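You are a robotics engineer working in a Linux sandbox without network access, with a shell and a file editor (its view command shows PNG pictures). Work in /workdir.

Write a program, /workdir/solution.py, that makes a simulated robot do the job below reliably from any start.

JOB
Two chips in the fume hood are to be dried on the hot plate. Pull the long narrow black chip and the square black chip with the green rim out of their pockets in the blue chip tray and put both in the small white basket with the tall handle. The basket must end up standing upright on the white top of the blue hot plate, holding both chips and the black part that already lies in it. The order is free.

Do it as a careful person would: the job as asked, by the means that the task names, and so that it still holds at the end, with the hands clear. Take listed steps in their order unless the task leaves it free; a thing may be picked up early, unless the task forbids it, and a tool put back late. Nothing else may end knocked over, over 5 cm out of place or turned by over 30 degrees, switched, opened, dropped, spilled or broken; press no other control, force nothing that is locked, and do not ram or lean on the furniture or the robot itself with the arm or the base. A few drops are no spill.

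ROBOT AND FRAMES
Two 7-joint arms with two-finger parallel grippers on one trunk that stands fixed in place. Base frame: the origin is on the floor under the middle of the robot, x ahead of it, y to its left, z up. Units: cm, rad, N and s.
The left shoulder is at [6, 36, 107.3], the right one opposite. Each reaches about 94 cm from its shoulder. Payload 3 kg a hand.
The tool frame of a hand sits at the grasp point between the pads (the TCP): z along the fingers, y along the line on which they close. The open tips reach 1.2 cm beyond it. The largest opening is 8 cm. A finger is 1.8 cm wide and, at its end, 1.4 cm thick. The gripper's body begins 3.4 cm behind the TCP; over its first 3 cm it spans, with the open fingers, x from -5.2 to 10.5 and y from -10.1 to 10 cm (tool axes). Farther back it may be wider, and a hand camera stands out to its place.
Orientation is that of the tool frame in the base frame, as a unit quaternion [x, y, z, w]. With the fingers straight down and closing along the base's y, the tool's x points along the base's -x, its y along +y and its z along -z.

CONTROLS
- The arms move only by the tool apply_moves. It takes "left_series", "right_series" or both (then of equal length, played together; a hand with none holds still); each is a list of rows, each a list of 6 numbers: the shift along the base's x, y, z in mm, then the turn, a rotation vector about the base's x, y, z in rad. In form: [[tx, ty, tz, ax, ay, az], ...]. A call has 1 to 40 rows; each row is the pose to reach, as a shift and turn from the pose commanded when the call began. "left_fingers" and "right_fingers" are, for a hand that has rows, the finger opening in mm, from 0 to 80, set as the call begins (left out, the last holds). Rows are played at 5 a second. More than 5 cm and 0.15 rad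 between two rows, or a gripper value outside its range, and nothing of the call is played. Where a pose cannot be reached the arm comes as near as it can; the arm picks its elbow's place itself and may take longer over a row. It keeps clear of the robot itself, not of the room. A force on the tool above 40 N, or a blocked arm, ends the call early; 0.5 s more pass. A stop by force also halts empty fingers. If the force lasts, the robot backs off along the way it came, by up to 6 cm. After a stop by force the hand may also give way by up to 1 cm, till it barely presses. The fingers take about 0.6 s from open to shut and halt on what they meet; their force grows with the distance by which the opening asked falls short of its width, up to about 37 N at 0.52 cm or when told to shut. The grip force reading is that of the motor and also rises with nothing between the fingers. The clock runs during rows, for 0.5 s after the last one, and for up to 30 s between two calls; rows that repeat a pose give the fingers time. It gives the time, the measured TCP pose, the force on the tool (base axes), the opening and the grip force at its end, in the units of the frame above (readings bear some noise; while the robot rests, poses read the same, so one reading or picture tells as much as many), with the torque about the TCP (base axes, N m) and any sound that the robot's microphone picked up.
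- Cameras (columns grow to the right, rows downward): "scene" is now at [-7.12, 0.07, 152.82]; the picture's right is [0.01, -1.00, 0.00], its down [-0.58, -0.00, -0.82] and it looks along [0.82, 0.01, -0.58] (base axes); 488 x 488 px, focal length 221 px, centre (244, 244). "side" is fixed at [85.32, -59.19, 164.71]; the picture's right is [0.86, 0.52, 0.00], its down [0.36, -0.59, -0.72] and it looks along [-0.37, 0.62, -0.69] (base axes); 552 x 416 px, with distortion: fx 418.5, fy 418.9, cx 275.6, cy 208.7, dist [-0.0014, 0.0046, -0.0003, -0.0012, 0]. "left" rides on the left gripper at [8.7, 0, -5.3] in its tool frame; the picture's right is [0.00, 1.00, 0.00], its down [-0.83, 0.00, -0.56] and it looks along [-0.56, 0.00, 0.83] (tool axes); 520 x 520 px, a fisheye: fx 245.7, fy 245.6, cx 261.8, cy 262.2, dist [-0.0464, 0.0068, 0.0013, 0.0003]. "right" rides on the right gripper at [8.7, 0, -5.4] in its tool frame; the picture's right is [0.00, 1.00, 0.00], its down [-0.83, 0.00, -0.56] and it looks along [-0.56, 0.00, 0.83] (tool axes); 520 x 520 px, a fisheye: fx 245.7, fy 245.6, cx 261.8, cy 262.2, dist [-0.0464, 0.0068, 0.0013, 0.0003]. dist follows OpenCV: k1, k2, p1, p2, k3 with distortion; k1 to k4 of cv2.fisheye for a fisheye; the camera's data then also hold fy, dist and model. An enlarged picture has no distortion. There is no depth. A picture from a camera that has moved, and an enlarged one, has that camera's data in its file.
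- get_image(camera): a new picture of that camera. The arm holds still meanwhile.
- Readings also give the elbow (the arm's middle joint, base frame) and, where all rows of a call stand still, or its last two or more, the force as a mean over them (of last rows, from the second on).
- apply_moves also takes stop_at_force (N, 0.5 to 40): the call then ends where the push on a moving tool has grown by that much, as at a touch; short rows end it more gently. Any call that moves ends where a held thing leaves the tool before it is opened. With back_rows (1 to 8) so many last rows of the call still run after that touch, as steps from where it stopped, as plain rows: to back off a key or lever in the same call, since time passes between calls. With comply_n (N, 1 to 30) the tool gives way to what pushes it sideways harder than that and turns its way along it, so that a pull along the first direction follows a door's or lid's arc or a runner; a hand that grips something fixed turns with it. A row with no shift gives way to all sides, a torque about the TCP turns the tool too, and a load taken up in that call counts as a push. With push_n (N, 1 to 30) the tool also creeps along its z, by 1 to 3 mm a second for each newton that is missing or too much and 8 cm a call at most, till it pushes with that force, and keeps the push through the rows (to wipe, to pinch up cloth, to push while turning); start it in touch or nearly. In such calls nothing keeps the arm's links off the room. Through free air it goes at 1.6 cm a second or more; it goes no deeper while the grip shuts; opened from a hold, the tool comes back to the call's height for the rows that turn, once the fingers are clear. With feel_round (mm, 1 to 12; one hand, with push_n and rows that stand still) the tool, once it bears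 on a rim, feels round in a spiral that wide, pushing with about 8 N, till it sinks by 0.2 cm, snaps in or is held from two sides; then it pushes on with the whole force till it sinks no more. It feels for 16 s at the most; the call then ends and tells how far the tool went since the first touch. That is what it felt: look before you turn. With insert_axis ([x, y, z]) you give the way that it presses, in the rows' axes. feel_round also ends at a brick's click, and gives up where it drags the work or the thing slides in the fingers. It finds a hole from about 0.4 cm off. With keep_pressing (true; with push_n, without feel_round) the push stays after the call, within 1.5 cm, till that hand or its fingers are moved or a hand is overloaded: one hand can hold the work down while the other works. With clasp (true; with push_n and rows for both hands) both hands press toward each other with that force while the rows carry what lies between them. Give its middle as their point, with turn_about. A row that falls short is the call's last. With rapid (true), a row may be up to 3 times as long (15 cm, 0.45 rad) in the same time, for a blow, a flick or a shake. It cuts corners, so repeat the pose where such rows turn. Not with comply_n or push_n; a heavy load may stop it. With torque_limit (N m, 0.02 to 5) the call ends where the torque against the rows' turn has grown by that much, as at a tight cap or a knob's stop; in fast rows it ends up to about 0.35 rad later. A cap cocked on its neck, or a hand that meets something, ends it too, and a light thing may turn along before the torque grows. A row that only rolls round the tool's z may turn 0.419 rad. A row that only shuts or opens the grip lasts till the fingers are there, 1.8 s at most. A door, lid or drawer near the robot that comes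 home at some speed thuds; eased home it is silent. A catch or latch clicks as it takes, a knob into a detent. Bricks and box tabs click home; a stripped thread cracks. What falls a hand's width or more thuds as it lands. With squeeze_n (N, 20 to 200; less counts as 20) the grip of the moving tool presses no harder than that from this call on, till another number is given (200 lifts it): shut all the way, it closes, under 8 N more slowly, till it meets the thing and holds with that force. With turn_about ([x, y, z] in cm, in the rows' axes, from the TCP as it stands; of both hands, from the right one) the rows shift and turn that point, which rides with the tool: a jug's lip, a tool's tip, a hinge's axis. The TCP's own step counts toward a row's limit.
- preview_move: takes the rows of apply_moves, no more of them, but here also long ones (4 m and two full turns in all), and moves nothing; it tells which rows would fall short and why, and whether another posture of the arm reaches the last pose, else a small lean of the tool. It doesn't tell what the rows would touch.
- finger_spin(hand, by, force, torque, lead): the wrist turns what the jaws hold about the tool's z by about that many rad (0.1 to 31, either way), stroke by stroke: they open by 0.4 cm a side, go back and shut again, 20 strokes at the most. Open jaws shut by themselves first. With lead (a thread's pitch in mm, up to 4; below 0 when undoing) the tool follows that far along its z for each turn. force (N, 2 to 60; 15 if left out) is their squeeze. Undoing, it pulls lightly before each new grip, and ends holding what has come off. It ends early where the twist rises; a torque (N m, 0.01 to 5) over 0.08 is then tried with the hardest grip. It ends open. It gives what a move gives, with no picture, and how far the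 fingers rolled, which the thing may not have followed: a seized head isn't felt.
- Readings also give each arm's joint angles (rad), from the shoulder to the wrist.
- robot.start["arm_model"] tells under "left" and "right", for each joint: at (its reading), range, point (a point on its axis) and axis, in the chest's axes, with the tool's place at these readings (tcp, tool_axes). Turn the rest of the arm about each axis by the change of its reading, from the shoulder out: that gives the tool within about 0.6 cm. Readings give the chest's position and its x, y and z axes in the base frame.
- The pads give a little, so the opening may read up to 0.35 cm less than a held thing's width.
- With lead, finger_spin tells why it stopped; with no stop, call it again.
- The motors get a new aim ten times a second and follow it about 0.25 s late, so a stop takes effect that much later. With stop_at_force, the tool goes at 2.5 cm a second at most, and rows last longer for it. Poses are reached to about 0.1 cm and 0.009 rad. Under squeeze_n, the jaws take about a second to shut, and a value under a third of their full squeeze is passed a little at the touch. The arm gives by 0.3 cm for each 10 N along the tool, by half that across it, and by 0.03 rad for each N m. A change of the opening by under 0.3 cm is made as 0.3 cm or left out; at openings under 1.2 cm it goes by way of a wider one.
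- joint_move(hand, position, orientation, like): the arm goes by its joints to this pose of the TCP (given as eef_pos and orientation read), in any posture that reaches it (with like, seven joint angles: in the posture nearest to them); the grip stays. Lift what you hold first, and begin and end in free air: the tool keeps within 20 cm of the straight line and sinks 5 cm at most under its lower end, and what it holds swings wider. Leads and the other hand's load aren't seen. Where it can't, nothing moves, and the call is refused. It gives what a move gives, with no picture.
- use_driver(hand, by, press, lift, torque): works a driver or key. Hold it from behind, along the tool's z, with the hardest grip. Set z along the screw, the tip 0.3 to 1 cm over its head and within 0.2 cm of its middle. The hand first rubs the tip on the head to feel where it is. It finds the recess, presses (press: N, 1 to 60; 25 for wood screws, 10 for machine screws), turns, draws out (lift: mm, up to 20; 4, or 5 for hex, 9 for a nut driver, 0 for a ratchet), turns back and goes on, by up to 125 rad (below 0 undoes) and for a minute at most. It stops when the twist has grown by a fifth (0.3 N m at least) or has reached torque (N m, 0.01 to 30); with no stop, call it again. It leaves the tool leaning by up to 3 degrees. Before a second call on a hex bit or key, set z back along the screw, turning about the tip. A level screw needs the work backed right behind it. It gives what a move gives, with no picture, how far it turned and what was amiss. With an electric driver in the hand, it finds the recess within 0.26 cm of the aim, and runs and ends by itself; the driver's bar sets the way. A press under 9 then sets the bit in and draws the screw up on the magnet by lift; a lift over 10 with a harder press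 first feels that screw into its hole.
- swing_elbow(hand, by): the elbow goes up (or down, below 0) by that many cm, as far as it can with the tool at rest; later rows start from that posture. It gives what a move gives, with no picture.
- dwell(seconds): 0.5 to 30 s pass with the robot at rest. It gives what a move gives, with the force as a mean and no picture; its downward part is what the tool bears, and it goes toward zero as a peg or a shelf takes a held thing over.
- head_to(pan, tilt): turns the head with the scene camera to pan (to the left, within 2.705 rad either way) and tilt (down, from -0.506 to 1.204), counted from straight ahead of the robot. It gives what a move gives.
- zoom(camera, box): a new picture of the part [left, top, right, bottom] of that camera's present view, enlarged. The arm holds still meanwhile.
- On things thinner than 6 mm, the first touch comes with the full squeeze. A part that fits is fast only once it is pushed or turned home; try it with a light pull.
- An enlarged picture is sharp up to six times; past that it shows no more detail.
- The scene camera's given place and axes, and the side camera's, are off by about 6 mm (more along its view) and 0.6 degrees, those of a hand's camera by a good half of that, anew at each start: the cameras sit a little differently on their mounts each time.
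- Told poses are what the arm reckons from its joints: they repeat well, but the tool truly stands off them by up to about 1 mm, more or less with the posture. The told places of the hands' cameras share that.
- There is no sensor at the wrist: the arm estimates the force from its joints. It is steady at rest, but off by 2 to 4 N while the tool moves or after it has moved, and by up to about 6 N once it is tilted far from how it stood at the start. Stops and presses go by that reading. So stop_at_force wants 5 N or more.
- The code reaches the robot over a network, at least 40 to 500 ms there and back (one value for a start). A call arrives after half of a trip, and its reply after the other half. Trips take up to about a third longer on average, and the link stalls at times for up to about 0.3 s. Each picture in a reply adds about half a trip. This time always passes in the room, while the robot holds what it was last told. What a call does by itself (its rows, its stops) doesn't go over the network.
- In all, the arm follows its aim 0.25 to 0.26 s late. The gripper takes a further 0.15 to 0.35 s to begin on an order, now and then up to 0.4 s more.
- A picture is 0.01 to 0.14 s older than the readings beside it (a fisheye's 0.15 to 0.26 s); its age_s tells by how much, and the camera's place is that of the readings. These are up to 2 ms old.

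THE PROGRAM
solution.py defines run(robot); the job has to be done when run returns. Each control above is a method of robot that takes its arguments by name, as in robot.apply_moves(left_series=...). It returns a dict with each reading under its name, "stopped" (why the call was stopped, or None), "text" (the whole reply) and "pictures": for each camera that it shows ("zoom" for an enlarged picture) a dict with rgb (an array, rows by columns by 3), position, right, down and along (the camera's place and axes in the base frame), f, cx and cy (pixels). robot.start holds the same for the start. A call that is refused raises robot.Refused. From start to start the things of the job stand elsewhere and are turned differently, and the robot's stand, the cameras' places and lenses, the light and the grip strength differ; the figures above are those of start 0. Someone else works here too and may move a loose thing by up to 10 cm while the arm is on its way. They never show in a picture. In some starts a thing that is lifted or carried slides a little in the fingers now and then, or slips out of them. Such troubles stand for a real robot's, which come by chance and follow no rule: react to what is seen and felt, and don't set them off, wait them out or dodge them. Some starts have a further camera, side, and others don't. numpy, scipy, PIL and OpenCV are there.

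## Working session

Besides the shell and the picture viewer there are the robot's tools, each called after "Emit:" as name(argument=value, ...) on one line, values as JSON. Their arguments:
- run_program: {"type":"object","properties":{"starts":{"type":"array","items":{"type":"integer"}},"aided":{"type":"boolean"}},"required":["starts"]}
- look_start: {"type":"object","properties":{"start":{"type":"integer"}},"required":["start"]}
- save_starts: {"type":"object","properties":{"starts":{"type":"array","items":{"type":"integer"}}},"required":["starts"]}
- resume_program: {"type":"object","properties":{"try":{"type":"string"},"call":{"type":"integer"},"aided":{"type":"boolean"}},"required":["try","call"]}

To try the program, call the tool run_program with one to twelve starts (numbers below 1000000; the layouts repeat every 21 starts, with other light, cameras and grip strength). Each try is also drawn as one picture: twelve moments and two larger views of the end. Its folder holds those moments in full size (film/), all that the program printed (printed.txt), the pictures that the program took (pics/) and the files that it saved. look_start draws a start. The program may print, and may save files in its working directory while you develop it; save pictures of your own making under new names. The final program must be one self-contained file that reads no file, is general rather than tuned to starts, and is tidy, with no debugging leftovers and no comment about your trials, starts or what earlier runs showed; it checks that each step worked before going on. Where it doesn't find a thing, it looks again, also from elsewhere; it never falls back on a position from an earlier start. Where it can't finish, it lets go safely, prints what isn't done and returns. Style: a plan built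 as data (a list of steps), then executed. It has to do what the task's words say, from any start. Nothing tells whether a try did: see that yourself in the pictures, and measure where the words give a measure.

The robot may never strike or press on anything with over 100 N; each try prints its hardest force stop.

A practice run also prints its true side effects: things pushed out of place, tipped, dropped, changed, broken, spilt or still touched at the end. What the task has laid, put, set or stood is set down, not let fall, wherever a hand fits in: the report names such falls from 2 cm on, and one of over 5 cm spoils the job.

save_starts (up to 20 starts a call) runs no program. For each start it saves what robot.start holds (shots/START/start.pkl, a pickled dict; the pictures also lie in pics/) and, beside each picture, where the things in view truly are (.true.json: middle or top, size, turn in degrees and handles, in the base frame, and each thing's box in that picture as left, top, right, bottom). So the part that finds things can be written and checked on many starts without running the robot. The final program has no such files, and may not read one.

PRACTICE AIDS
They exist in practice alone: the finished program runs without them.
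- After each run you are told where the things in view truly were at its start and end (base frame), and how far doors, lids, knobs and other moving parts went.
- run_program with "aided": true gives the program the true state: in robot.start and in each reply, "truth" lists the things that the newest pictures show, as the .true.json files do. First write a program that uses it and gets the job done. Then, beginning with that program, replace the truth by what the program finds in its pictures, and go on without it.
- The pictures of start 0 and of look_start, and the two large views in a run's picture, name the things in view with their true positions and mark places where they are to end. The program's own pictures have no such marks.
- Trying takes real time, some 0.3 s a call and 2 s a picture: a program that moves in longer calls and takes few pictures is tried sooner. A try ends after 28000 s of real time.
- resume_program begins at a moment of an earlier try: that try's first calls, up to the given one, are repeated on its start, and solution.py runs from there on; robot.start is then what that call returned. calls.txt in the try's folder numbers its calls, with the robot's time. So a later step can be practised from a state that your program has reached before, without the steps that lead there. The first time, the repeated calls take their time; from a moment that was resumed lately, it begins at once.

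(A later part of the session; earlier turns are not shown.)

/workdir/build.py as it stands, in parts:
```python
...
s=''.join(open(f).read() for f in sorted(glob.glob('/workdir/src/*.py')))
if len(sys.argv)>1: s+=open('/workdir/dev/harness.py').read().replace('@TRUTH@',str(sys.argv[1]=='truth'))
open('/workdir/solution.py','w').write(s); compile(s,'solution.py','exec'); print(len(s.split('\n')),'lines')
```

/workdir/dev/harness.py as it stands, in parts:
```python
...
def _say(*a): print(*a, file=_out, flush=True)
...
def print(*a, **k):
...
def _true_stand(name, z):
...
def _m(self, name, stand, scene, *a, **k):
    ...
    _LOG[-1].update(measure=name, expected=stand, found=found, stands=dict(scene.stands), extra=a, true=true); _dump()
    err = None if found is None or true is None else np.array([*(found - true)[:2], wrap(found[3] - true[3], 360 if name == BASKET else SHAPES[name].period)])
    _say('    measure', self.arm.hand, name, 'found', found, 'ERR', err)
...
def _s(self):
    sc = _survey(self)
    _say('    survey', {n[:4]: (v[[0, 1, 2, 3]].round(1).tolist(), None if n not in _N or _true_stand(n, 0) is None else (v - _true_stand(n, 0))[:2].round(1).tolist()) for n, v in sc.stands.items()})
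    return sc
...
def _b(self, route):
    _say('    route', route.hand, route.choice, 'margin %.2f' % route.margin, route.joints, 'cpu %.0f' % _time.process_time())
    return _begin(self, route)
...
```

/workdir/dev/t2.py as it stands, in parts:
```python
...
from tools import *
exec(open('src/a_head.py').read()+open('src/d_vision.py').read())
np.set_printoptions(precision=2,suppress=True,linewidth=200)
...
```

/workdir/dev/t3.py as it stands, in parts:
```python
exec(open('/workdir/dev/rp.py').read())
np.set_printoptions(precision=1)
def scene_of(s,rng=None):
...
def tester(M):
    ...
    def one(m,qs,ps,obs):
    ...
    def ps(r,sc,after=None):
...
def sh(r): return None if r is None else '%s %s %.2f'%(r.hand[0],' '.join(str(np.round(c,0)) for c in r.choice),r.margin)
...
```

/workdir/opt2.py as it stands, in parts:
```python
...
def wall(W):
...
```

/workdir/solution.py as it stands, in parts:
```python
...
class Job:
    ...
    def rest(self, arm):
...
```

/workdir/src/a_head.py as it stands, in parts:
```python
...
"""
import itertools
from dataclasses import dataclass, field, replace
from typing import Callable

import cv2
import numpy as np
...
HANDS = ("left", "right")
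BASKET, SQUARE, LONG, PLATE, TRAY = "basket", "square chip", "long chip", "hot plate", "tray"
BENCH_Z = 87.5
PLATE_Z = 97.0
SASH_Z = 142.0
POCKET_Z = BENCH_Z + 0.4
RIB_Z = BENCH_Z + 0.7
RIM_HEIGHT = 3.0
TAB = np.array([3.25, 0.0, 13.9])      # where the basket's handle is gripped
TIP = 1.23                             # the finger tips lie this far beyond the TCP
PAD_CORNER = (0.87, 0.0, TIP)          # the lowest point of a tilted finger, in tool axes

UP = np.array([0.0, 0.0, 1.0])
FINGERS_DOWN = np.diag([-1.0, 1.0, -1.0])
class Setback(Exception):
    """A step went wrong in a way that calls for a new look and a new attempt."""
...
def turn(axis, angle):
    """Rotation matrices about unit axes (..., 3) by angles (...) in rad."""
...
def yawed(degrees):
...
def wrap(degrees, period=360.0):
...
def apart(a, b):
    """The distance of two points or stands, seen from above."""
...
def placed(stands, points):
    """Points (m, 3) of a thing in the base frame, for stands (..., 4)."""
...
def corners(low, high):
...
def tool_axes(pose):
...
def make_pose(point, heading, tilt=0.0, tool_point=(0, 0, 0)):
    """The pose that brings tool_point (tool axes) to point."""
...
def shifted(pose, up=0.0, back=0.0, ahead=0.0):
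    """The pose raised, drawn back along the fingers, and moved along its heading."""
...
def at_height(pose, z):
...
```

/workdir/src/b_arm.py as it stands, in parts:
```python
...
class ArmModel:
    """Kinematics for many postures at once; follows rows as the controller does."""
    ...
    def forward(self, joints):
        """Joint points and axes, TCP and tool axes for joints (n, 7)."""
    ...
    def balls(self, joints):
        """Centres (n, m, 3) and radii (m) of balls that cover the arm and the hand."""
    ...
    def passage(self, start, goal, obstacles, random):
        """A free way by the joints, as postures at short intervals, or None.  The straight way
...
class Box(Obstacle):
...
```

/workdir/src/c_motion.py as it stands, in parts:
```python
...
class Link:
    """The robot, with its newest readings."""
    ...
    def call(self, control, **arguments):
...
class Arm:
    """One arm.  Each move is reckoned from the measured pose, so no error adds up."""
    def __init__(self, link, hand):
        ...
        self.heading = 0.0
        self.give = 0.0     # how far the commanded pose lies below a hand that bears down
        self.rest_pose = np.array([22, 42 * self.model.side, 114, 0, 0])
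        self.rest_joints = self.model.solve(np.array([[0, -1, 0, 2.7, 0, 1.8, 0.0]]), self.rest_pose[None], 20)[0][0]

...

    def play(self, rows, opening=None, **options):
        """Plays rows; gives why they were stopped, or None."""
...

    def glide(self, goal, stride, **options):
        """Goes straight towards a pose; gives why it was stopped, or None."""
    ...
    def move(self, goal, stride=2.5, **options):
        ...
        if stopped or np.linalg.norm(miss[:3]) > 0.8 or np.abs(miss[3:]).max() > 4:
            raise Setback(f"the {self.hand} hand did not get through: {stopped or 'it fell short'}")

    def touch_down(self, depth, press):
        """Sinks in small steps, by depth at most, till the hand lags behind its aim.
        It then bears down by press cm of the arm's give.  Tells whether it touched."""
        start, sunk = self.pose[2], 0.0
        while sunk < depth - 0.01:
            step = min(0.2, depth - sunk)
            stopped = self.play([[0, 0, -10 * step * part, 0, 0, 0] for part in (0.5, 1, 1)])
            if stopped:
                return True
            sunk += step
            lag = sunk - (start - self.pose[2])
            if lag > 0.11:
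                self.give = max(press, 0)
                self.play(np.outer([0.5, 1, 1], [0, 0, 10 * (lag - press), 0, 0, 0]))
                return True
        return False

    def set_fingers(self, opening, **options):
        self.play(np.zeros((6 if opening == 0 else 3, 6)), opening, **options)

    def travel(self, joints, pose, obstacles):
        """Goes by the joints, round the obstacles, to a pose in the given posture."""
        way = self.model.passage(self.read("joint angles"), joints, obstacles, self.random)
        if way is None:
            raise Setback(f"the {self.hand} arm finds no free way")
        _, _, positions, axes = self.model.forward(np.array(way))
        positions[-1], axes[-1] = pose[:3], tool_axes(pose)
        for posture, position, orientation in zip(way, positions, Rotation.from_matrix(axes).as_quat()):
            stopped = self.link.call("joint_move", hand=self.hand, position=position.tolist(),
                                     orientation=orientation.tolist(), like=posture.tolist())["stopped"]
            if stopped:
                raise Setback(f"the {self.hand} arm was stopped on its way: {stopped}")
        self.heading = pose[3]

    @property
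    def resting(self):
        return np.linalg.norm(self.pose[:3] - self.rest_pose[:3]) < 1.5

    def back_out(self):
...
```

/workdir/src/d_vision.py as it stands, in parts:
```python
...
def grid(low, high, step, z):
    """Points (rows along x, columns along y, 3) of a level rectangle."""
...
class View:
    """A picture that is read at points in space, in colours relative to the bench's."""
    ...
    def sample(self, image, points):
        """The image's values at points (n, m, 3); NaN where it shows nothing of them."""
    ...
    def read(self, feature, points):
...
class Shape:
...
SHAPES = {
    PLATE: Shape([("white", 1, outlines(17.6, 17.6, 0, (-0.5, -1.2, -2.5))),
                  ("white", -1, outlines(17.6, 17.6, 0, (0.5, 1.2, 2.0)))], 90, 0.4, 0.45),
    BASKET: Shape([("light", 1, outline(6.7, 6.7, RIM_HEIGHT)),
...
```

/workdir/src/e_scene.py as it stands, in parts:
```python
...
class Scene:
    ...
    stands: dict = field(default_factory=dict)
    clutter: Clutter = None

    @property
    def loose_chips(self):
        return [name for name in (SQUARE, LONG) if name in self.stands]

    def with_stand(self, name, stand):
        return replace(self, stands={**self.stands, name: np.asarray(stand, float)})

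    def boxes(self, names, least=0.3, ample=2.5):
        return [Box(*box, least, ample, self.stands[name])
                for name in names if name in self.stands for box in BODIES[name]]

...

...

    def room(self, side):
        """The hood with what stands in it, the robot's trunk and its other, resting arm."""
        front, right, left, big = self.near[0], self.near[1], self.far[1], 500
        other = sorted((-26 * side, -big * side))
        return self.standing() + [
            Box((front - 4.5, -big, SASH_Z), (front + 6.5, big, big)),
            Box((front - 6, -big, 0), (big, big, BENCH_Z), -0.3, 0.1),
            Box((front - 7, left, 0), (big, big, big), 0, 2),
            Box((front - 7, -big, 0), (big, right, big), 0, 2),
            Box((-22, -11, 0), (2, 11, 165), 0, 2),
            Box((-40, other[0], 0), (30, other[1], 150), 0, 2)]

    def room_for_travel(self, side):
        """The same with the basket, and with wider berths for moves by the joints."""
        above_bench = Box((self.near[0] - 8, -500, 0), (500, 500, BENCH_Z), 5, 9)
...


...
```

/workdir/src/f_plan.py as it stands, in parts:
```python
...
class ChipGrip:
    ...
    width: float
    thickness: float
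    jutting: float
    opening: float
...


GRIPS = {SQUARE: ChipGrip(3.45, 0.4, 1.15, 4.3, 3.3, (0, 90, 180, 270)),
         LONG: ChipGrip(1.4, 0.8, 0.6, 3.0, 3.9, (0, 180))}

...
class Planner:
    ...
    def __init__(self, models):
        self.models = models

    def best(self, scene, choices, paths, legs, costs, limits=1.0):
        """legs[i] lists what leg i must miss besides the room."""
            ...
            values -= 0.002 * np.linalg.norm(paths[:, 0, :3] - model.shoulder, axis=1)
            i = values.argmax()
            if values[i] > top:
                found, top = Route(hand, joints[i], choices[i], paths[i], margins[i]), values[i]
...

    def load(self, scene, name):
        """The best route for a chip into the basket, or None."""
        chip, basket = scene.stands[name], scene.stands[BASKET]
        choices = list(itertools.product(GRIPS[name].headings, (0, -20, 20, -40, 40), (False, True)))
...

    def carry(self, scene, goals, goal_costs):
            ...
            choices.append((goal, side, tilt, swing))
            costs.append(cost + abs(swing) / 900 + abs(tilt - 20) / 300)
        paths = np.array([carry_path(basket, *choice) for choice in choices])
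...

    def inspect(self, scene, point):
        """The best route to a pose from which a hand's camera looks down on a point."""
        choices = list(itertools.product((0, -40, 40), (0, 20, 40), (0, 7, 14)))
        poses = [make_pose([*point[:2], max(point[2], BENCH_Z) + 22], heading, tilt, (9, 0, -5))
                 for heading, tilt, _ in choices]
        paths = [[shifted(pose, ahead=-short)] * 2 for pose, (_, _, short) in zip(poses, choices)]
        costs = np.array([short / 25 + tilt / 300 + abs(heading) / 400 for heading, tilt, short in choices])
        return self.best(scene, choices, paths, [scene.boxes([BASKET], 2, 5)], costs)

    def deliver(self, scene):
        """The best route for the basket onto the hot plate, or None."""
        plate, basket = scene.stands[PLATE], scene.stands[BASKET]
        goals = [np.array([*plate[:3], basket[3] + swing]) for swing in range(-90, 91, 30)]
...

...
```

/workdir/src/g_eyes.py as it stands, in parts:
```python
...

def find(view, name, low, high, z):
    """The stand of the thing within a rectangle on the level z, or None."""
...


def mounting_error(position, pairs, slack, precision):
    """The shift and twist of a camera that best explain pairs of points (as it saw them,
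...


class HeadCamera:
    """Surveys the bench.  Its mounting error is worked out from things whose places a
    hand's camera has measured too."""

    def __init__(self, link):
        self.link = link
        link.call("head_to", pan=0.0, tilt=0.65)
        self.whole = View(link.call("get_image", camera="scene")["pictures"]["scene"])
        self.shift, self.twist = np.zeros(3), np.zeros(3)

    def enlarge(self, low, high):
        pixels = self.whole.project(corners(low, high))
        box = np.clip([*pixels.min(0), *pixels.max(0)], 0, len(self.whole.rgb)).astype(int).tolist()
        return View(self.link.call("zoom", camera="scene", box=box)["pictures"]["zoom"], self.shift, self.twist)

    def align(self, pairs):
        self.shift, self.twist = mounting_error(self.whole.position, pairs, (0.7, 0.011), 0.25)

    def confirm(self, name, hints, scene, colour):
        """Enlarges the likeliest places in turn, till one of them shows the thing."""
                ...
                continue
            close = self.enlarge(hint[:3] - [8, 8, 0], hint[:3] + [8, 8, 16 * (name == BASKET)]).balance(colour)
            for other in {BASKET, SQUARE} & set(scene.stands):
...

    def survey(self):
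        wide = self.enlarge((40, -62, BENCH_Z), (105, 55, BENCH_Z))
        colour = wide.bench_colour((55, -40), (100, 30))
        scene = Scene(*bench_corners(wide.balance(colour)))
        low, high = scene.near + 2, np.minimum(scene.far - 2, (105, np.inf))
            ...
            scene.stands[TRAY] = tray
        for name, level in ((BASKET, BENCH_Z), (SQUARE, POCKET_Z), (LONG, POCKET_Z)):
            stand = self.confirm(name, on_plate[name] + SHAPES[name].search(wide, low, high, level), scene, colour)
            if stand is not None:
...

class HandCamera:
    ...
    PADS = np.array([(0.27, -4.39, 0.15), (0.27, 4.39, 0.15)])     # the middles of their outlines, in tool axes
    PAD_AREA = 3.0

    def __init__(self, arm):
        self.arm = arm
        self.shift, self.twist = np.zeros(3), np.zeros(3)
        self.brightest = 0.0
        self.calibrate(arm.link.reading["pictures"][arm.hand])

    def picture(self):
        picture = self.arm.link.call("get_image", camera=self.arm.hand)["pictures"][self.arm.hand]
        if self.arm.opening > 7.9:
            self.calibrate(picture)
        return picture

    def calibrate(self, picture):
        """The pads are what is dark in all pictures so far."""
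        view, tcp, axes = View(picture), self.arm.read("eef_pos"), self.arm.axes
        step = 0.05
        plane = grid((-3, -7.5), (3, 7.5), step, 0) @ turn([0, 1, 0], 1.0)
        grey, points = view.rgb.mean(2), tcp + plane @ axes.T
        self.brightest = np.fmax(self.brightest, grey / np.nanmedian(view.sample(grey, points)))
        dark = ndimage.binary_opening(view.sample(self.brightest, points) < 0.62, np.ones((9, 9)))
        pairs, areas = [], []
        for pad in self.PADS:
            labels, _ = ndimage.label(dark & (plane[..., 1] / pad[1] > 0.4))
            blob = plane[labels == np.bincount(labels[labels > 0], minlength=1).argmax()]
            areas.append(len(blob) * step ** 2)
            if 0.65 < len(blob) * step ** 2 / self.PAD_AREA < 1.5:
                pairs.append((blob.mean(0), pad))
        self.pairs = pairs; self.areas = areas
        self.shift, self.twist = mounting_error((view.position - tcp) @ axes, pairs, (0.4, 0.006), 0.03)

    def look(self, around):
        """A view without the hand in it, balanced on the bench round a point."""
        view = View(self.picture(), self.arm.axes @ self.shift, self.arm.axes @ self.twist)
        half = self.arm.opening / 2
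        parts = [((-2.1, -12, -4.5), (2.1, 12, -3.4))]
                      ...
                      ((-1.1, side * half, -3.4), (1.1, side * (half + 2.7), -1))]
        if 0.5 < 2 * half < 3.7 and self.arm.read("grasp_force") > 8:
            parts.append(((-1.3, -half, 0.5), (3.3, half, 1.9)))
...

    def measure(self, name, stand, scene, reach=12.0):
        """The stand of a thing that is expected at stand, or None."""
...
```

```bash
cd /workdir && python3 - <<'EOF'
def edit(p,*pairs):
    s=open(p).read()
    for a,b in pairs:
        if isinstance(a,tuple):
            i=s.index(a[0]); j=s.index(a[1],i) if a[1] else len(s); s=s[:i]+b+s[j:]
        else:
            assert a in s,(p,a); s=s.replace(a,b)
    open(p,'w').write(s)

edit('src/a_head.py',
 ("import itertools\n","import itertools\nfrom collections import Counter\n"),
 ("\nUP = ","CAMERA = (8.7, 0.0, -5.3)              # a hand's camera, in tool axes\n\nUP = "),
 ("in tool axes\n\nCAMERA","in tool axes\nCAMERA") if False else ("import cv2","import cv2"))

edit('src/c_motion.py',
 ("        self.give = 0.0     # how far the commanded pose lies below a hand that bears down\n",
  "        self.give = 0.0         # how far the commanded pose lies below a hand that bears down\n"
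  "        self.trail = []         # the poses reached since the last travel\n"
  "        self.gripped_at = 0     # which of them the fingers were shut in\n"),
 ("    def play(",'''    @property
    def holding(self):
        return self.opening > 0.5 and self.read("grasp_force") > 8

    @property
    def resting(self):
        return np.linalg.norm(self.pose[:3] - self.rest_pose[:3]) < 1.5

    def play('''),
 (("            raise Setback(f\"the {self.hand} hand did not get through",None),
  '''            raise Setback(f"the {self.hand} hand did not get through: {stopped or 'it fell short'}")
        self.trail.append(goal)

    def touch_down(self, low, beyond, press=0.0):
        """Sinks to a pose, and further by beyond at most, till the hand lags behind its aim.
        It then bears down by press cm of the arm's give.  Tells whether it touched."""
        self.glide(shifted(low, up=0.6), 0.5, stop_at_force=8)
        start, sunk = self.pose[2], 0.0
        while start - sunk > low[2] - beyond:
            if self.play(np.outer([0.5, 1, 1], [0, 0, -2, 0, 0, 0])):
                return True
            sunk += 0.2
            lag = sunk - (start - self.pose[2])
            if lag > 0.11:
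                self.give = max(press, 0)
                self.play(np.outer([0.5, 1, 1], [0, 0, 10 * (lag - press), 0, 0, 0]))
                return True
        return False

    def open(self, opening):
        self.play(np.zeros((3, 6)), opening)

    def grip(self, force):
        self.play(np.zeros((6, 6)), 0.0, squeeze_n=force)
        self.gripped_at = len(self.trail)
        self.trail.append(self.pose)

    def let_go(self):
        """Takes what the hand holds back the way it came, sets it down, and lifts the hand clear."""
        if self.holding:
            origin, *way = self.trail[self.gripped_at:] or [self.pose]
            for pose in reversed(way):
                self.glide(pose, 1.5)
            if way:
                self.touch_down(origin, 0.5)
            self.open(min(self.opening + 1, 8))
        for first in self.trail[:1]:
            pose = self.pose
            if pose[2] < first[2] - 1 and (pose[2] < BENCH_Z + 9 or apart(pose, first) < 8):
                self.glide(at_height(pose, first[2]), 1.2)

    def travel(self, joints, pose, obstacles):
        """Goes by the joints, round the obstacles, to a pose in the given posture."""
        way = self.model.passage(self.read("joint angles"), joints, obstacles, self.random)
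        if way is None:
            raise Setback(f"the {self.hand} arm finds no free way")
        self.trail = []
        _, _, positions, axes = self.model.forward(np.array(way))
        positions[-1], axes[-1] = pose[:3], tool_axes(pose)
        for posture, position, orientation in zip(way, positions, Rotation.from_matrix(axes).as_quat()):
            stopped = self.link.call("joint_move", hand=self.hand, position=position.tolist(),
                                     orientation=orientation.tolist(), like=posture.tolist())["stopped"]
            if stopped:
                raise Setback(f"the {self.hand} arm was stopped on its way: {stopped}")
        self.heading, self.trail = pose[3], [pose]

    def back_out(self):
        """Draws the hand straight back from the hood and on to its rest."""
        pose = self.pose
        pose[:2] = self.rest_pose[0] + 2, pose[1] + 0.3 * (self.rest_pose[1] - pose[1])
        self.glide(pose, 3)
        self.glide(self.rest_pose, 3.5)
'''))

edit('src/d_vision.py',
 ('''    PLATE: Shape([("white", 1, outlines(17.6, 17.6, 0, (-0.5, -1.2, -2.5))),
                  ("white", -1, outlines(17.6, 17.6, 0, (0.5, 1.2, 2.0)))], 90, 0.4, 0.45),''',
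  '''    PLATE: Shape([("white", 1, outlines(18.6, 18.6, 0, (-0.5, -1.2, -2.5))),
                  ("white", -1, outlines(18.6, 18.6, 0, (0.5, 1.2, 2.0)))], 90, 0.4, 0.5),'''))

edit('src/e_scene.py',
 ("    clutter: Clutter = None\n","    clutter: Clutter = None\n    doubt: float = 0.0      # how far off all these places may be\n"),
 ("    def with_stand(",'''    def stand(self, name):
        if name not in self.stands:
            raise Setback(f"the {name} is not to be seen")
        return self.stands[name]

    def with_stand('''),
 ("Box(*box, least, ample, self.stands[name])","Box(*box, least + self.doubt, ample + self.doubt, self.stands[name])"),
 (("    def room(self, side):","    def room_for_travel"),'''    def room(self, side):
        """The hood with what stands in it, the robot's body and its other, resting arm."""
        front, right, left, big = self.near[0], self.near[1], self.far[1], 500
        other = sorted((-26 * side, -big * side))
        return self.standing() + [
            Box((front - 4.5 - self.doubt, -big, SASH_Z), (front + 6.5 + self.doubt, big, big)),
            Box((front - 6, -big, 0), (big, big, BENCH_Z), -0.3, 0.1),
            Box((front - 7, left, 0), (big, big, big), 0, 2),
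            Box((front - 7, -big, 0), (big, right, big), 0, 2),
            Box((-22, -11, 0), (2, 11, 165), 0, 2),
            Box((-8, -46, 0), (14, 46, 112), 0, 4),
            Box((-40, other[0], 0), (30, other[1], 150), 0, 2)]

'''))

edit('src/f_plan.py',
 ("    thickness: float\n",""),
 ("ChipGrip(3.45, 0.4, 1.15, 4.3, 3.3,","ChipGrip(3.45, 1.15, 4.6, 3.3,"),
 ("ChipGrip(1.4, 0.8, 0.6, 3.0, 3.9,","ChipGrip(1.4, 0.6, 3.0, 3.2,"),
 ("        self.models = models\n","        self.models = models\n        self.failed = []    # routes that went wrong; others are preferred to their like\n"),
 ("            i = values.argmax()\n",'''            for route in self.failed:
                values -= 0.3 * (route.hand == hand) * (np.linalg.norm(joints - route.joints, axis=1) < 0.6)
            i = values.argmax()
'''),
 ("chip, basket = scene.stands[name], scene.stands[BASKET]","chip, basket = scene.stand(name), scene.stand(BASKET)"),
 ("plate, basket = scene.stands[PLATE], scene.stands[BASKET]","plate, basket = scene.stand(PLATE), scene.stand(BASKET)"),
 ("costs.append(cost + abs(swing) / 900 + abs(tilt - 20) / 300)","costs.append(cost + abs(swing) / 900 + abs(tilt - 20) / 300 + 0.05 * (side % 180 == 0))"),
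 (("    def inspect(","    def deliver("),'''    def inspect(self, scene, point):
        """The best route to a pose from which a hand's camera sees a point steeply and from close by."""
        choices = list(itertools.product((0, -40, 40), (0, 20, 40), (10, 30), (17, 23, 30)))
        paths, costs = [], []
        for heading, tilt, slant, distance in choices:
            eye = shifted(make_pose(point, heading, tilt + slant), back=distance)
            paths.append([make_pose(eye, heading, tilt, CAMERA)] * 2)
            costs.append((tilt + slant) / 80 + distance / 30 + abs(heading) / 400)
        return self.best(scene, choices, paths, [scene.boxes([BASKET], 1, 4)], np.array(costs))

'''))

edit('src/g_eyes.py',
 (("def find(view","def mounting_error"),'''def find(view, name, low, high, z, leniency=1.0):
    """The stand of the thing within a rectangle on the level z, or None."""
    score, stand = SHAPES[name].search(view, low, high, z, 2)[0]
    if score < leniency * SHAPES[name].certain:
        return None
    return handle_side(view, stand) if name == BASKET else stand


'''),
 (("class HeadCamera:","    def enlarge("),'''class HeadCamera:
    """Surveys the bench.  Its mounting error is worked out from a thing whose place a
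    hand's camera has measured too."""

    def __init__(self, link):
        self.link = link
        link.call("head_to", pan=0.0, tilt=0.65)
        self.whole = View(link.call("get_image", camera="scene")["pictures"]["scene"])
        self.shift, self.twist = np.zeros(3), np.zeros(3)
        self.aligned = False
        self.colour = None

'''),
 ('''    def align(self, pairs):
        self.shift, self.twist = mounting_error(self.whole.position, pairs, (0.7, 0.011), 0.25)
''','''    def align(self, seen, true):
        self.shift, self.twist = mounting_error(self.whole.position, [(seen, true)], (0.7, 0.011), 0.1)
        self.aligned = True

    def sees_elsewhere(self, name, stand, arm):
        """Whether a thing shows, past the arm, at another place than its stand."""
        view = self.enlarge(stand[:3] - [20, 20, 0], stand[:3] + [20, 20, 0]).balance(self.colour)
        centres, radii = arm.model.balls(arm.read("joint angles")[None])
        for centre, radius in zip(centres[0], radii):
            view.hide(corners(centre - 0.7 * radius, centre + 0.7 * radius))
        found = find(view, name, stand[:2] - 11, stand[:2] + 11, stand[2], 1.1)
        return found is not None and apart(found, stand) > 2.5
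'''),
 ("def confirm(self, name, hints, scene, colour):","def confirm(self, name, hints, scene):"),
 ("16 * (name == BASKET)]).balance(colour)","16 * (name == BASKET)]).balance(self.colour)"),
 ("        colour = wide.bench_colour((55, -40), (100, 30))\n        scene = Scene(*bench_corners(wide.balance(colour)))","        self.colour = wide.bench_colour((55, -40), (100, 30))\n        scene = Scene(*bench_corners(wide.balance(self.colour)))"),
 ("level), scene, colour)","level), scene)"),
 (("    PAD_AREA = 3.0","    def look("),'''
    def __init__(self, arm):
        self.arm = arm
        self.shift, self.twist = np.zeros(3), np.zeros(3)
        self.brightest = 0.0

    def picture(self):
        return self.arm.link.call("get_image", camera=self.arm.hand)["pictures"][self.arm.hand]

    def calibrate(self, picture):
        """The pads are what is dark in all pictures so far."""
        view, tcp, axes = View(picture), self.arm.read("eef_pos"), self.arm.axes
        step = 0.05
        plane = grid((-3, -7.5), (3, 7.5), step, 0) @ turn([0, 1, 0], 1.0)
        grey, points = view.rgb.mean(2), tcp + plane @ axes.T
        self.brightest = np.fmax(self.brightest, grey / np.nanmedian(view.sample(grey, points)))
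        dark = ndimage.binary_opening(view.sample(self.brightest, points) < 0.62, np.ones((9, 9)))
        blobs = []
        for pad in self.PADS:
            labels, _ = ndimage.label(dark & (plane[..., 1] / pad[1] > 0.4))
            blobs.append(plane[labels == np.bincount(labels[labels > 0], minlength=1).argmax()])
        smaller, larger = sorted(len(blob) * step ** 2 for blob in blobs)
        if smaller > 1.8 and larger < min(5.0, 1.3 * smaller):
            pairs = [(blob.mean(0), pad) for blob, pad in zip(blobs, self.PADS)]
            shift, twist = mounting_error(np.array(CAMERA), pairs, (0.4, 0.006), 0.03)
            if np.linalg.norm(shift) < 1.6:
                self.shift, self.twist = shift, twist

'''),
 ('''        view = View(self.picture(), self.arm.axes @ self.shift, self.arm.axes @ self.twist)
''','''        view = View(self.picture(), self.arm.axes @ self.shift, self.arm.axes @ self.twist)
'''),
 ('if 0.5 < 2 * half < 3.7 and self.arm.read("grasp_force") > 8:','if self.arm.holding:'),
 (("    def measure(",None),'''    def measure(self, name, stand, scene, reach):
        """The stand of a thing within reach of where it is expected, or None."""
        view = self.look(stand)
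        if name in (SQUARE, LONG):
            for other in {BASKET, SQUARE} & set(scene.stands) - {name}:
                hide_thing(view, other, scene.stands[other], 0.1)
        if stand[2] < PLATE_Z:
            hide_thing(view, PLATE, scene.stands[PLATE])
        return find(view, name, stand[:2] - reach, stand[:2] + reach, stand[2], 0.75 if reach < 8 else 1.0)
'''))
EOF
cat > src/h_job.py <<'EOF'


# ---------------------------------------------------------------- the job

class Job:
    """The robot at work: what it knows, and the things it can do."""

    def __init__(self, robot):
        link = Link(robot)
        self.arms = {hand: Arm(link, hand) for hand in HANDS}
        self.cameras = {hand: HandCamera(arm) for hand, arm in self.arms.items()}
        for hand, camera in self.cameras.items():
            camera.calibrate(robot.start["pictures"][hand])
        self.head = HeadCamera(link)
        self.planner = Planner({hand: arm.model for hand, arm in self.arms.items()})
        self.scene, self.route = None, None
        self.references = itertools.cycle((SQUARE, LONG, SQUARE, BASKET))
        self.last_places = {}   # where each thing was last seen or held
        self.sightings = {}     # what only a hand's camera has seen
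        self.searched = []      # where a hand's camera has looked for what is missing
        self.laid = set()       # the chips that were let go inside the basket
        self.least_readiness = 0.3

    # -- getting about

    def go(self, hand, joints, pose):
        """Travels to a pose.  While the fingers are wide open, each new place serves the camera's calibration."""
        arm, camera = self.arms[hand], self.cameras[hand]
        if self.scene is None:
            arm.back_out()
        else:
            arm.travel(joints, pose, self.scene.room_for_travel(arm.model.side))
        if arm.opening > 7.9:
            camera.calibrate(camera.picture())

    def begin(self, route):
        """Brings the route's hand to its first pose."""
        if route is None:
            raise Setback("neither arm has a free way for this")
        self.route = route
        self.go(route.hand, route.joints, route.path[0])
        return self.arms[route.hand]

    def recover(self):
        """After a setback: frees the hand that was at work."""
        route, self.route = self.route, None
        if route is not None:
            self.planner.failed.append(route)
            with suppress(Setback):
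                self.arms[route.hand].let_go()

    # -- looking

    def survey(self):
        """Takes both arms out of the way and finds everything anew."""
        self.route = None
        for hand, arm in self.arms.items():
            if not arm.resting:
                self.go(hand, arm.rest_joints, arm.rest_pose)
        self.scene = self.head.survey()
        self.scene.stands = {**self.sightings, **self.scene.stands}
        self.last_places.update(self.scene.stands)

    def align_head(self):
        name = next(self.references)
        seen = self.scene.stand(name)
        self.scene.doubt = 2.5
        arm = self.begin(self.planner.inspect(self.scene, seen))
        true = self.cameras[arm.hand].measure(name, seen, self.scene, 6)
        if true is None:
            raise Setback(f"the {arm.hand} hand's camera does not find the {name}")
        self.survey()
        if apart(self.scene.stand(name), seen) > 0.7:
            raise Setback(f"the {name} has been moved")
        level = RIM_HEIGHT * (name == BASKET) * UP
        self.head.align(seen[:3] + level, true[:3] + level)

    @property
    def missing(self):
        return [name for name in (BASKET, SQUARE, LONG) if name not in {*self.scene.stands, *self.laid}]

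    def search(self):
        """Looks with a hand's camera at the likeliest place that is not yet searched."""
        spots = [self.last_places[name] for name in (*self.missing, TRAY, BASKET) if name in self.last_places]
        spots += self.planner.free_spots(self.scene, 30)
        for x, y, *_ in spots:
            if all(apart((x, y), other) > 14 for other in self.searched):
                self.searched.append((x, y))
                arm = self.begin(self.planner.inspect(self.scene, (x, y, BENCH_Z)))
                for name in self.missing:
                    found = self.cameras[arm.hand].measure(name, np.array([x, y, LEVELS[name], 0]), self.scene, 14)
                    if found is not None:
                        self.sightings[name] = self.scene.stands[name] = found
                return
        raise Setback("there is no place left to look at")

    def remeasure(self, arm, name):
        """The thing's exact stand, which must be about the expected one."""
        expected = self.scene.stands[name]
        self.sightings.pop(name, None)
        self.searched.clear()
        found = self.cameras[arm.hand].measure(name, expected, self.scene, 3)
        if found is not None:
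            found[3] = expected[3] + wrap(found[3] - expected[3], SHAPES[name].period)
        if found is None or apart(found, expected) > 2.2 or abs(found[3] - expected[3]) > 20:
            raise Setback(f"the {name} is not where it was")
        return found

    def check_unmoved(self, arm, name):
        if self.head.sees_elsewhere(name, self.scene.stands[name], arm):
            raise Setback(f"the {name} has been moved")

    @staticmethod
    def check_hold(arm, name, width):
        if not width - 0.4 < arm.opening < width + 0.3:
            raise Setback(f"the fingers do not hold the {name}")

    # -- the chips

    @staticmethod
    def stand_fingers(arm, hover, low, press):
        """Lowers the open fingers beside a chip till they stand on the tray or the bench."""
        arm.move(hover)
        if not arm.touch_down(low, 0.8, press):
            raise Setback("the fingers feel nothing beside the chip")

    def prop_up(self, arm, chip, heading):
        """The square chip stands only a millimetre proud of its pocket.  It is pinched with
        the pads' corners and laid with one end on the pocket's wall.  Gives its new stand."""
        grip = GRIPS[SQUARE]
        hover, low = pinch_path(chip, heading)
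        self.stand_fingers(arm, hover, low, 0.8)
        pinch = arm.pose
        if pinch[2] > low[2] - 0.15:
            arm.grip(20)
            self.check_hold(arm, SQUARE, grip.width)
            arm.move(shifted(pinch, up=0.65), 0.3)
            arm.move(shifted(pinch, up=0.5, ahead=PROP_SHIFT), 0.4)
            self.check_hold(arm, SQUARE, grip.width)
            chip = np.array([*placed([*chip[:3], heading], [(PROP_SHIFT, 0, 0)])[0], chip[3]])
        arm.move(shifted(arm.pose, up=0.05), 0.4, opening=grip.opening)
        arm.move(shifted(arm.pose, up=1.5), 0.8)
        return chip

    def take_chip(self, arm, name, heading):
        """Grips the chip with the finger tips just clear of the tray's ribs, and lifts it."""
        grip = GRIPS[name]
        arm.open(grip.opening)
        chip = self.remeasure(arm, name)
        heading += chip[3] - self.scene.stands[name][3]
        if name == SQUARE:
            chip = self.prop_up(arm, chip, heading)
        hover, low, lifted = pick_path(name, chip, heading)
        self.stand_fingers(arm, hover, low, -0.05)
        if name == LONG and BENCH_Z + 0.25 < arm.pose[2] - TIP < RIB_Z - 0.12:
            arm.move(at_height(arm.pose, RIB_Z + TIP + 0.05))
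        arm.grip(20)
        self.check_hold(arm, name, grip.width)
        arm.move(shifted(arm.pose, up=1.2), 0.3)
        arm.move(lifted, 1.2)
        self.check_hold(arm, name, grip.width)

    def lay_chip(self, arm, name, heading):
        """Lowers the chip into the basket till it touches or the fingers fit no further, and lets go."""
        grip = GRIPS[name]
        basket = self.remeasure(arm, BASKET)
        _, hover, inside, _, clear = lay_path(name, basket, heading + basket[3] - self.scene.stands[BASKET][3])
        arm.move(hover, 1.5)
        self.check_hold(arm, name, grip.width)
        self.laid.add(name)
        arm.touch_down(inside, 0.0, -0.05)
        if arm.holding and arm.pose[2] > inside[2] + 1.6:
            self.laid.discard(name)
            raise Setback(f"the {name} does not go into the basket")
        arm.open(grip.width + 0.5)
        arm.move(hover, 0.8)
        arm.move(clear)

    def load(self, name):
        route = self.planner.load(self.scene, name)
        arm = self.begin(route)
        self.take_chip(arm, name, route.path[0, 3])
        self.laid.discard(name)
        self.check_unmoved(arm, BASKET)
        for pose in route.path[-7:-4]:
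            try:
                arm.move(pose, 2.0)
            finally:
                self.last_places[name] = arm.pose
        self.lay_chip(arm, name, route.path[-1, 3])

    def chip_inside(self, name):
        return name in self.laid and name not in self.scene.stands

    # -- the basket

    def carry(self, route):
        """Takes the basket by its handle and sets it down at the route's goal."""
        arm = self.begin(route)
        goal, side, tilt, swing = route.choice
        width = 2.4 if side % 180 == 0 else 0.9
        arm.open(width + 3.5)
        basket = self.remeasure(arm, BASKET)
        path = np.array(carry_path(basket, goal, side, tilt, swing - basket[3] + self.scene.stands[BASKET][3]))
        path[:, 3] += 360 * np.round((route.path[0, 3] - path[0, 3]) / 360)
        near, grip, lifted, between, raised, above, end, off, clear = path[1:]
        arm.move(near, 1.5)
        arm.move(grip, 1.0)
        arm.grip(200)
        self.check_hold(arm, BASKET, width)
        try:
            arm.move(lifted, 0.6)
            arm.move(between, 1.8)
            if goal[2] == PLATE_Z:
                self.check_unmoved(arm, PLATE)
            arm.move(raised, 1.8)
            arm.move(above, 1.8)
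            if not arm.touch_down(end, 1.0):
                raise Setback("the basket finds nothing to stand on")
        except Setback:
            if not arm.holding:
                self.scene = self.scene.with_stand(BASKET, self.dropped_stand(arm, side))
            raise
        arm.open(width + 3.5)
        self.scene = self.scene.with_stand(BASKET, goal)
        arm.move(off, 1.2)
        arm.move(clear)

    def dropped_stand(self, arm, side):
        """Where the basket stands if it has slipped straight down out of the hand."""
        yaw = arm.pose[3] - side
        x, y, _ = arm.pose[:3] - yawed(yaw) @ TAB
        return x, y, PLATE_Z if self.scene.covers(PLATE, (x, y)) else BENCH_Z, yaw

    def basket_ready(self):
        if BASKET not in self.scene.stands or self.basket_on_plate() and not self.scene.loose_chips:
            return True
        return self.planner.readiness(self.scene) > self.least_readiness

    def restand_basket(self):
        self.least_readiness = 0.0
        self.carry(self.planner.restand(self.scene, self.planner.readiness(self.scene)))

    def deliver_basket(self):
        self.carry(self.planner.deliver(self.scene))

    def basket_on_plate(self):
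        basket, plate = self.scene.stands.get(BASKET), self.scene.stands[PLATE]
        return basket is not None and basket[2] == PLATE_Z and np.abs(basket[:2] - plate[:2]).max() < 4.0


@dataclass(frozen=True)
class Step:
    title: str
    is_done: Callable[[Job], bool]
    act: Callable[[Job], None]
    attempts: int
    asked_for: bool = True


PLAN = [
    Step("check the head's camera against a hand's", lambda job: job.head.aligned, Job.align_head, 4, False),
    Step("look closer for what is missing", lambda job: not job.missing, Job.search, 8, False),
    Step("stand the basket within easy reach", Job.basket_ready, Job.restand_basket, 6, False),
    Step("lay the long chip in the basket", lambda job: job.chip_inside(LONG), lambda job: job.load(LONG), 7),
    Step("lay the square chip in the basket", lambda job: job.chip_inside(SQUARE), lambda job: job.load(SQUARE), 8),
    Step("stand the basket on the hot plate", Job.basket_on_plate, Job.deliver_basket, 6),
]


def run(robot):
    """Looks, carries out the first step of the plan that is not done, and looks again."""
    job, attempts, failed_looks = Job(robot), Counter(), 0
    while failed_looks < 5:
        step = None
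        try:
            job.survey()
            step = next((step for step in PLAN if attempts[step] < step.attempts and not step.is_done(job)), None)
            if step is None:
                break
            attempts[step] += 1
            print("Step:", step.title)
            step.act(job)
        except Setback as setback:
            print("Setback:", setback)
            failed_looks += step is None
            job.recover()
    undone = [step.title for step in PLAN if step.asked_for and not (job.scene and step.is_done(job))]
    print("Not done: " + "; ".join(undone) if undone else "Done: the basket stands on the hot plate with both chips.")
EOF
python3 - <<'EOF'
import os; os.chdir('/workdir')
def edit(p,*pairs):
    s=open(p).read()
    for a,b in pairs:
        assert a in s,(p,a); s=s.replace(a,b)
    open(p,'w').write(s)
edit('src/a_head.py',("from dataclasses","from contextlib import suppress\nfrom dataclasses"),("RIM_HEIGHT = 3.0\n","LEVELS = {BASKET: BENCH_Z, SQUARE: POCKET_Z, LONG: POCKET_Z}\nRIM_HEIGHT = 3.0\n"))
edit('src/g_eyes.py',("for name, level in ((BASKET, BENCH_Z), (SQUARE, POCKET_Z), (LONG, POCKET_Z)):","for name, level in LEVELS.items():"))
edit('dev/harness.py',("    _say('    route', route.hand","    if route is not None: _say('    route', route.hand"),
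 ("(v - _true_stand(n, 0))[:2].round(1).tolist())","(v - _true_stand(n, 0))[:2].round(1).tolist() + [round(wrap(v[3] - _true_stand(n, 0)[3], 360 if n == BASKET else SHAPES[n].period))])"),
 ("wrap(found[3] - true[3], 360 if name == BASKET else SHAPES[name].period)","wrap(found[3] - true[3], SHAPES[name].period)"))
open('dev/harness.py','a').write('''_find = find
def find(view, name, low, high, z, leniency=1.0):
    found = _find(view, name, low, high, z, leniency)
    _say('      find', name, 'fish' if view.picture.get('model') == 'fisheye' else 'zoom', 'span %.0f' % (high[0] - low[0]), 'score %.2f' % SHAPES[name].search(view, low, high, z, 2)[0][0], 'no' if found is None else found)
    return found
''')
EOF
sed -n 20,40p src/a_head.py; python3 build.py log; python3 - <<'EOF'
__name__='x'; exec(open('/workdir/dev/t3.py').read())
for s in range(21):
    S=start(s); M={h:ArmModel(h,S) for h in HANDS}; pl=Planner(M); sc=scene_of(s); sc.doubt=2.5; ps=tester(M)
    r=pl.inspect(sc,sc.stands[SQUARE]); print(s,sh(r),ps(r,sc),[sh(pl.inspect(sc,sc.stands[n])) for n in (LONG,BASKET)])
EOF
```

```text
from scipy import ndimage, optimize
from scipy.spatial.transform import Rotation

HANDS = ("left", "right")
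BASKET, SQUARE, LONG, PLATE, TRAY = "basket", "square chip", "long chip", "hot plate", "tray"

BENCH_Z = 87.5
PLATE_Z = 97.0
SASH_Z = 142.0
POCKET_Z = BENCH_Z + 0.4
RIB_Z = BENCH_Z + 0.7
LEVELS = {BASKET: BENCH_Z, SQUARE: POCKET_Z, LONG: POCKET_Z}
RIM_HEIGHT = 3.0
TAB = np.array([3.25, 0.0, 13.9])      # where the basket's handle is gripped
TIP = 1.23                             # the finger tips lie this far beyond the TCP
PAD_CORNER = (0.87, 0.0, TIP)          # the lowest point of a tilted finger, in tool axes
CAMERA = (8.7, 0.0, -5.3)              # a hand's camera, in tool axes

UP = np.array([0.0, 0.0, 1.0])
FINGERS_DOWN = np.diag([-1.0, 1.0, -1.0])

1412 lines
0 r 0 0 10 17 1.00 [14 n5 m0.8 z99 L56/54][14 n5 m0.8 z99 L56/54] ['r 0 0 10 17 1.00', 'r 0 40 10 23 1.00']
1 l 40 0 10 17 1.00 [13 n5 m0.7 z99 L66/62][13 n5 m0.7 z99 L66/62] ['l 0 0 10 17 1.00', 'r 0 20 30 30 0.98']
2 l 0 0 10 17 1.00 [13 n5 m0.7 z98 L89/72][13 n5 m0.7 z98 L89/72] ['r 0 20 10 17 1.00', 'r 40 0 10 23 0.55']
3 r -40 0 10 17 1.00 [13 n5 m0.8 z98 L49/44][13 n5 m0.8 z98 L49/44] ['r 40 0 10 17 1.00', 'r 40 0 10 23 0.89']
4 r 0 0 10 17 1.00 [14 n5 m0.8 z99 L56/54][14 n5 m0.8 z99 L56/54] ['r 0 0 10 17 1.00', 'l 0 20 10 30 1.00']
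5 l 0 0 10 17 1.00 [12 n5 m0.7 z98 L79/67][12 n5 m0.7 z98 L79/67] ['l 0 0 10 17 0.93', 'r 0 0 10 23 0.66']
6 r 0 20 10 17 1.00 [18 n5 m0.8 z101 L59/43][18 n5 m0.8 z101 L59/43] ['l 0 20 10 17 1.00', 'r 0 20 30 23 0.95']
7 l 0 0 10 17 1.00 [16 n5 m0.7 z97 L73/63][15 n5 m0.7 z97 L73/63] ['l 0 20 10 17 1.00', 'r 0 20 30 23 1.00']
8 l 0 0 10 17 1.00 [11 n5 m0.7 z98 L79/67][13 n5 m0.7 z98 L79/67] ['l 0 0 10 17 1.00', 'l 0 40 10 23 1.00']
9 l 0 0 10 17 1.00 [11 n5 m0.7 z99 L66/62][11 n5 m0.7 z99 L66/62] ['l 0 0 10 17 1.00', 'r 0 0 10 23 0.46']
10 r 40 0 10 23 1.00 [7 n5 m0.8 z105 L58/52][11 n5 m0.8 z105 L58/52] ['r 0 0 10 17 1.00', 'r -40 0 10 23 0.89']
11 l 40 0 10 17 1.00 [14 n5 m0.7 z99 L74/70][14 n5 m0.7 z99 L74/70] ['l 0 0 10 17 1.00', 'r 0 20 30 30 1.00']
12 r 0 0 10 17 1.00 [15 n5 m0.8 z99 L55/54][15 n5 m0.8 z99 L55/54] ['r 0 0 10 17 1.00', 'r 0 40 10 23 1.00']
13 r 0 0 10 17 1.00 [13 n5 m0.8 z99 L53/51][13 n5 m0.8 z99 L53/51] ['r 0 0 10 17 1.00', 'r 0 40 10 23 1.00']
14 l 0 20 10 17 1.00 [14 n5 m0.8 z100 L65/53][14 n5 m0.8 z100 L65/53] ['r 40 0 10 17 1.00', 'r -40 0 10 23 0.89']
15 l 0 0 10 17 1.00 [13 n5 m0.7 z98 L88/72][13 n5 m0.7 z98 L88/72] ['l 0 0 10 17 1.00', 'r -40 40 30 23 1.00']
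16 r 0 0 10 17 1.00 [17 n5 m0.8 z99 L63/60][17 n5 m0.8 z99 L63/60] ['r 0 0 10 17 1.00', 'r 40 20 10 30 1.00']
17 l 0 0 10 17 1.00 [13 n5 m0.7 z98 L79/67][13 n5 m0.7 z98 L79/67] ['l 0 0 10 17 0.99', 'l 0 20 10 30 1.00']
18 l 0 0 10 17 1.00 [18 n5 m0.7 z97 L74/63][15 n5 m0.7 z97 L74/63] ['l -40 0 10 17 0.95', 'l 0 40 10 23 1.00']
19 l 0 0 10 17 1.00 [13 n5 m0.7 z98 L79/67][13 n5 m0.7 z98 L79/67] ['l 0 0 10 17 1.00', 'r 40 20 30 30 1.00']
20 r 40 0 10 17 0.94 [12 n5 m0.7 z99 L69/53][12 n5 m0.7 z99 L69/53] ['r 40 0 10 17 0.75', 'r 0 40 10 23 1.00']
```

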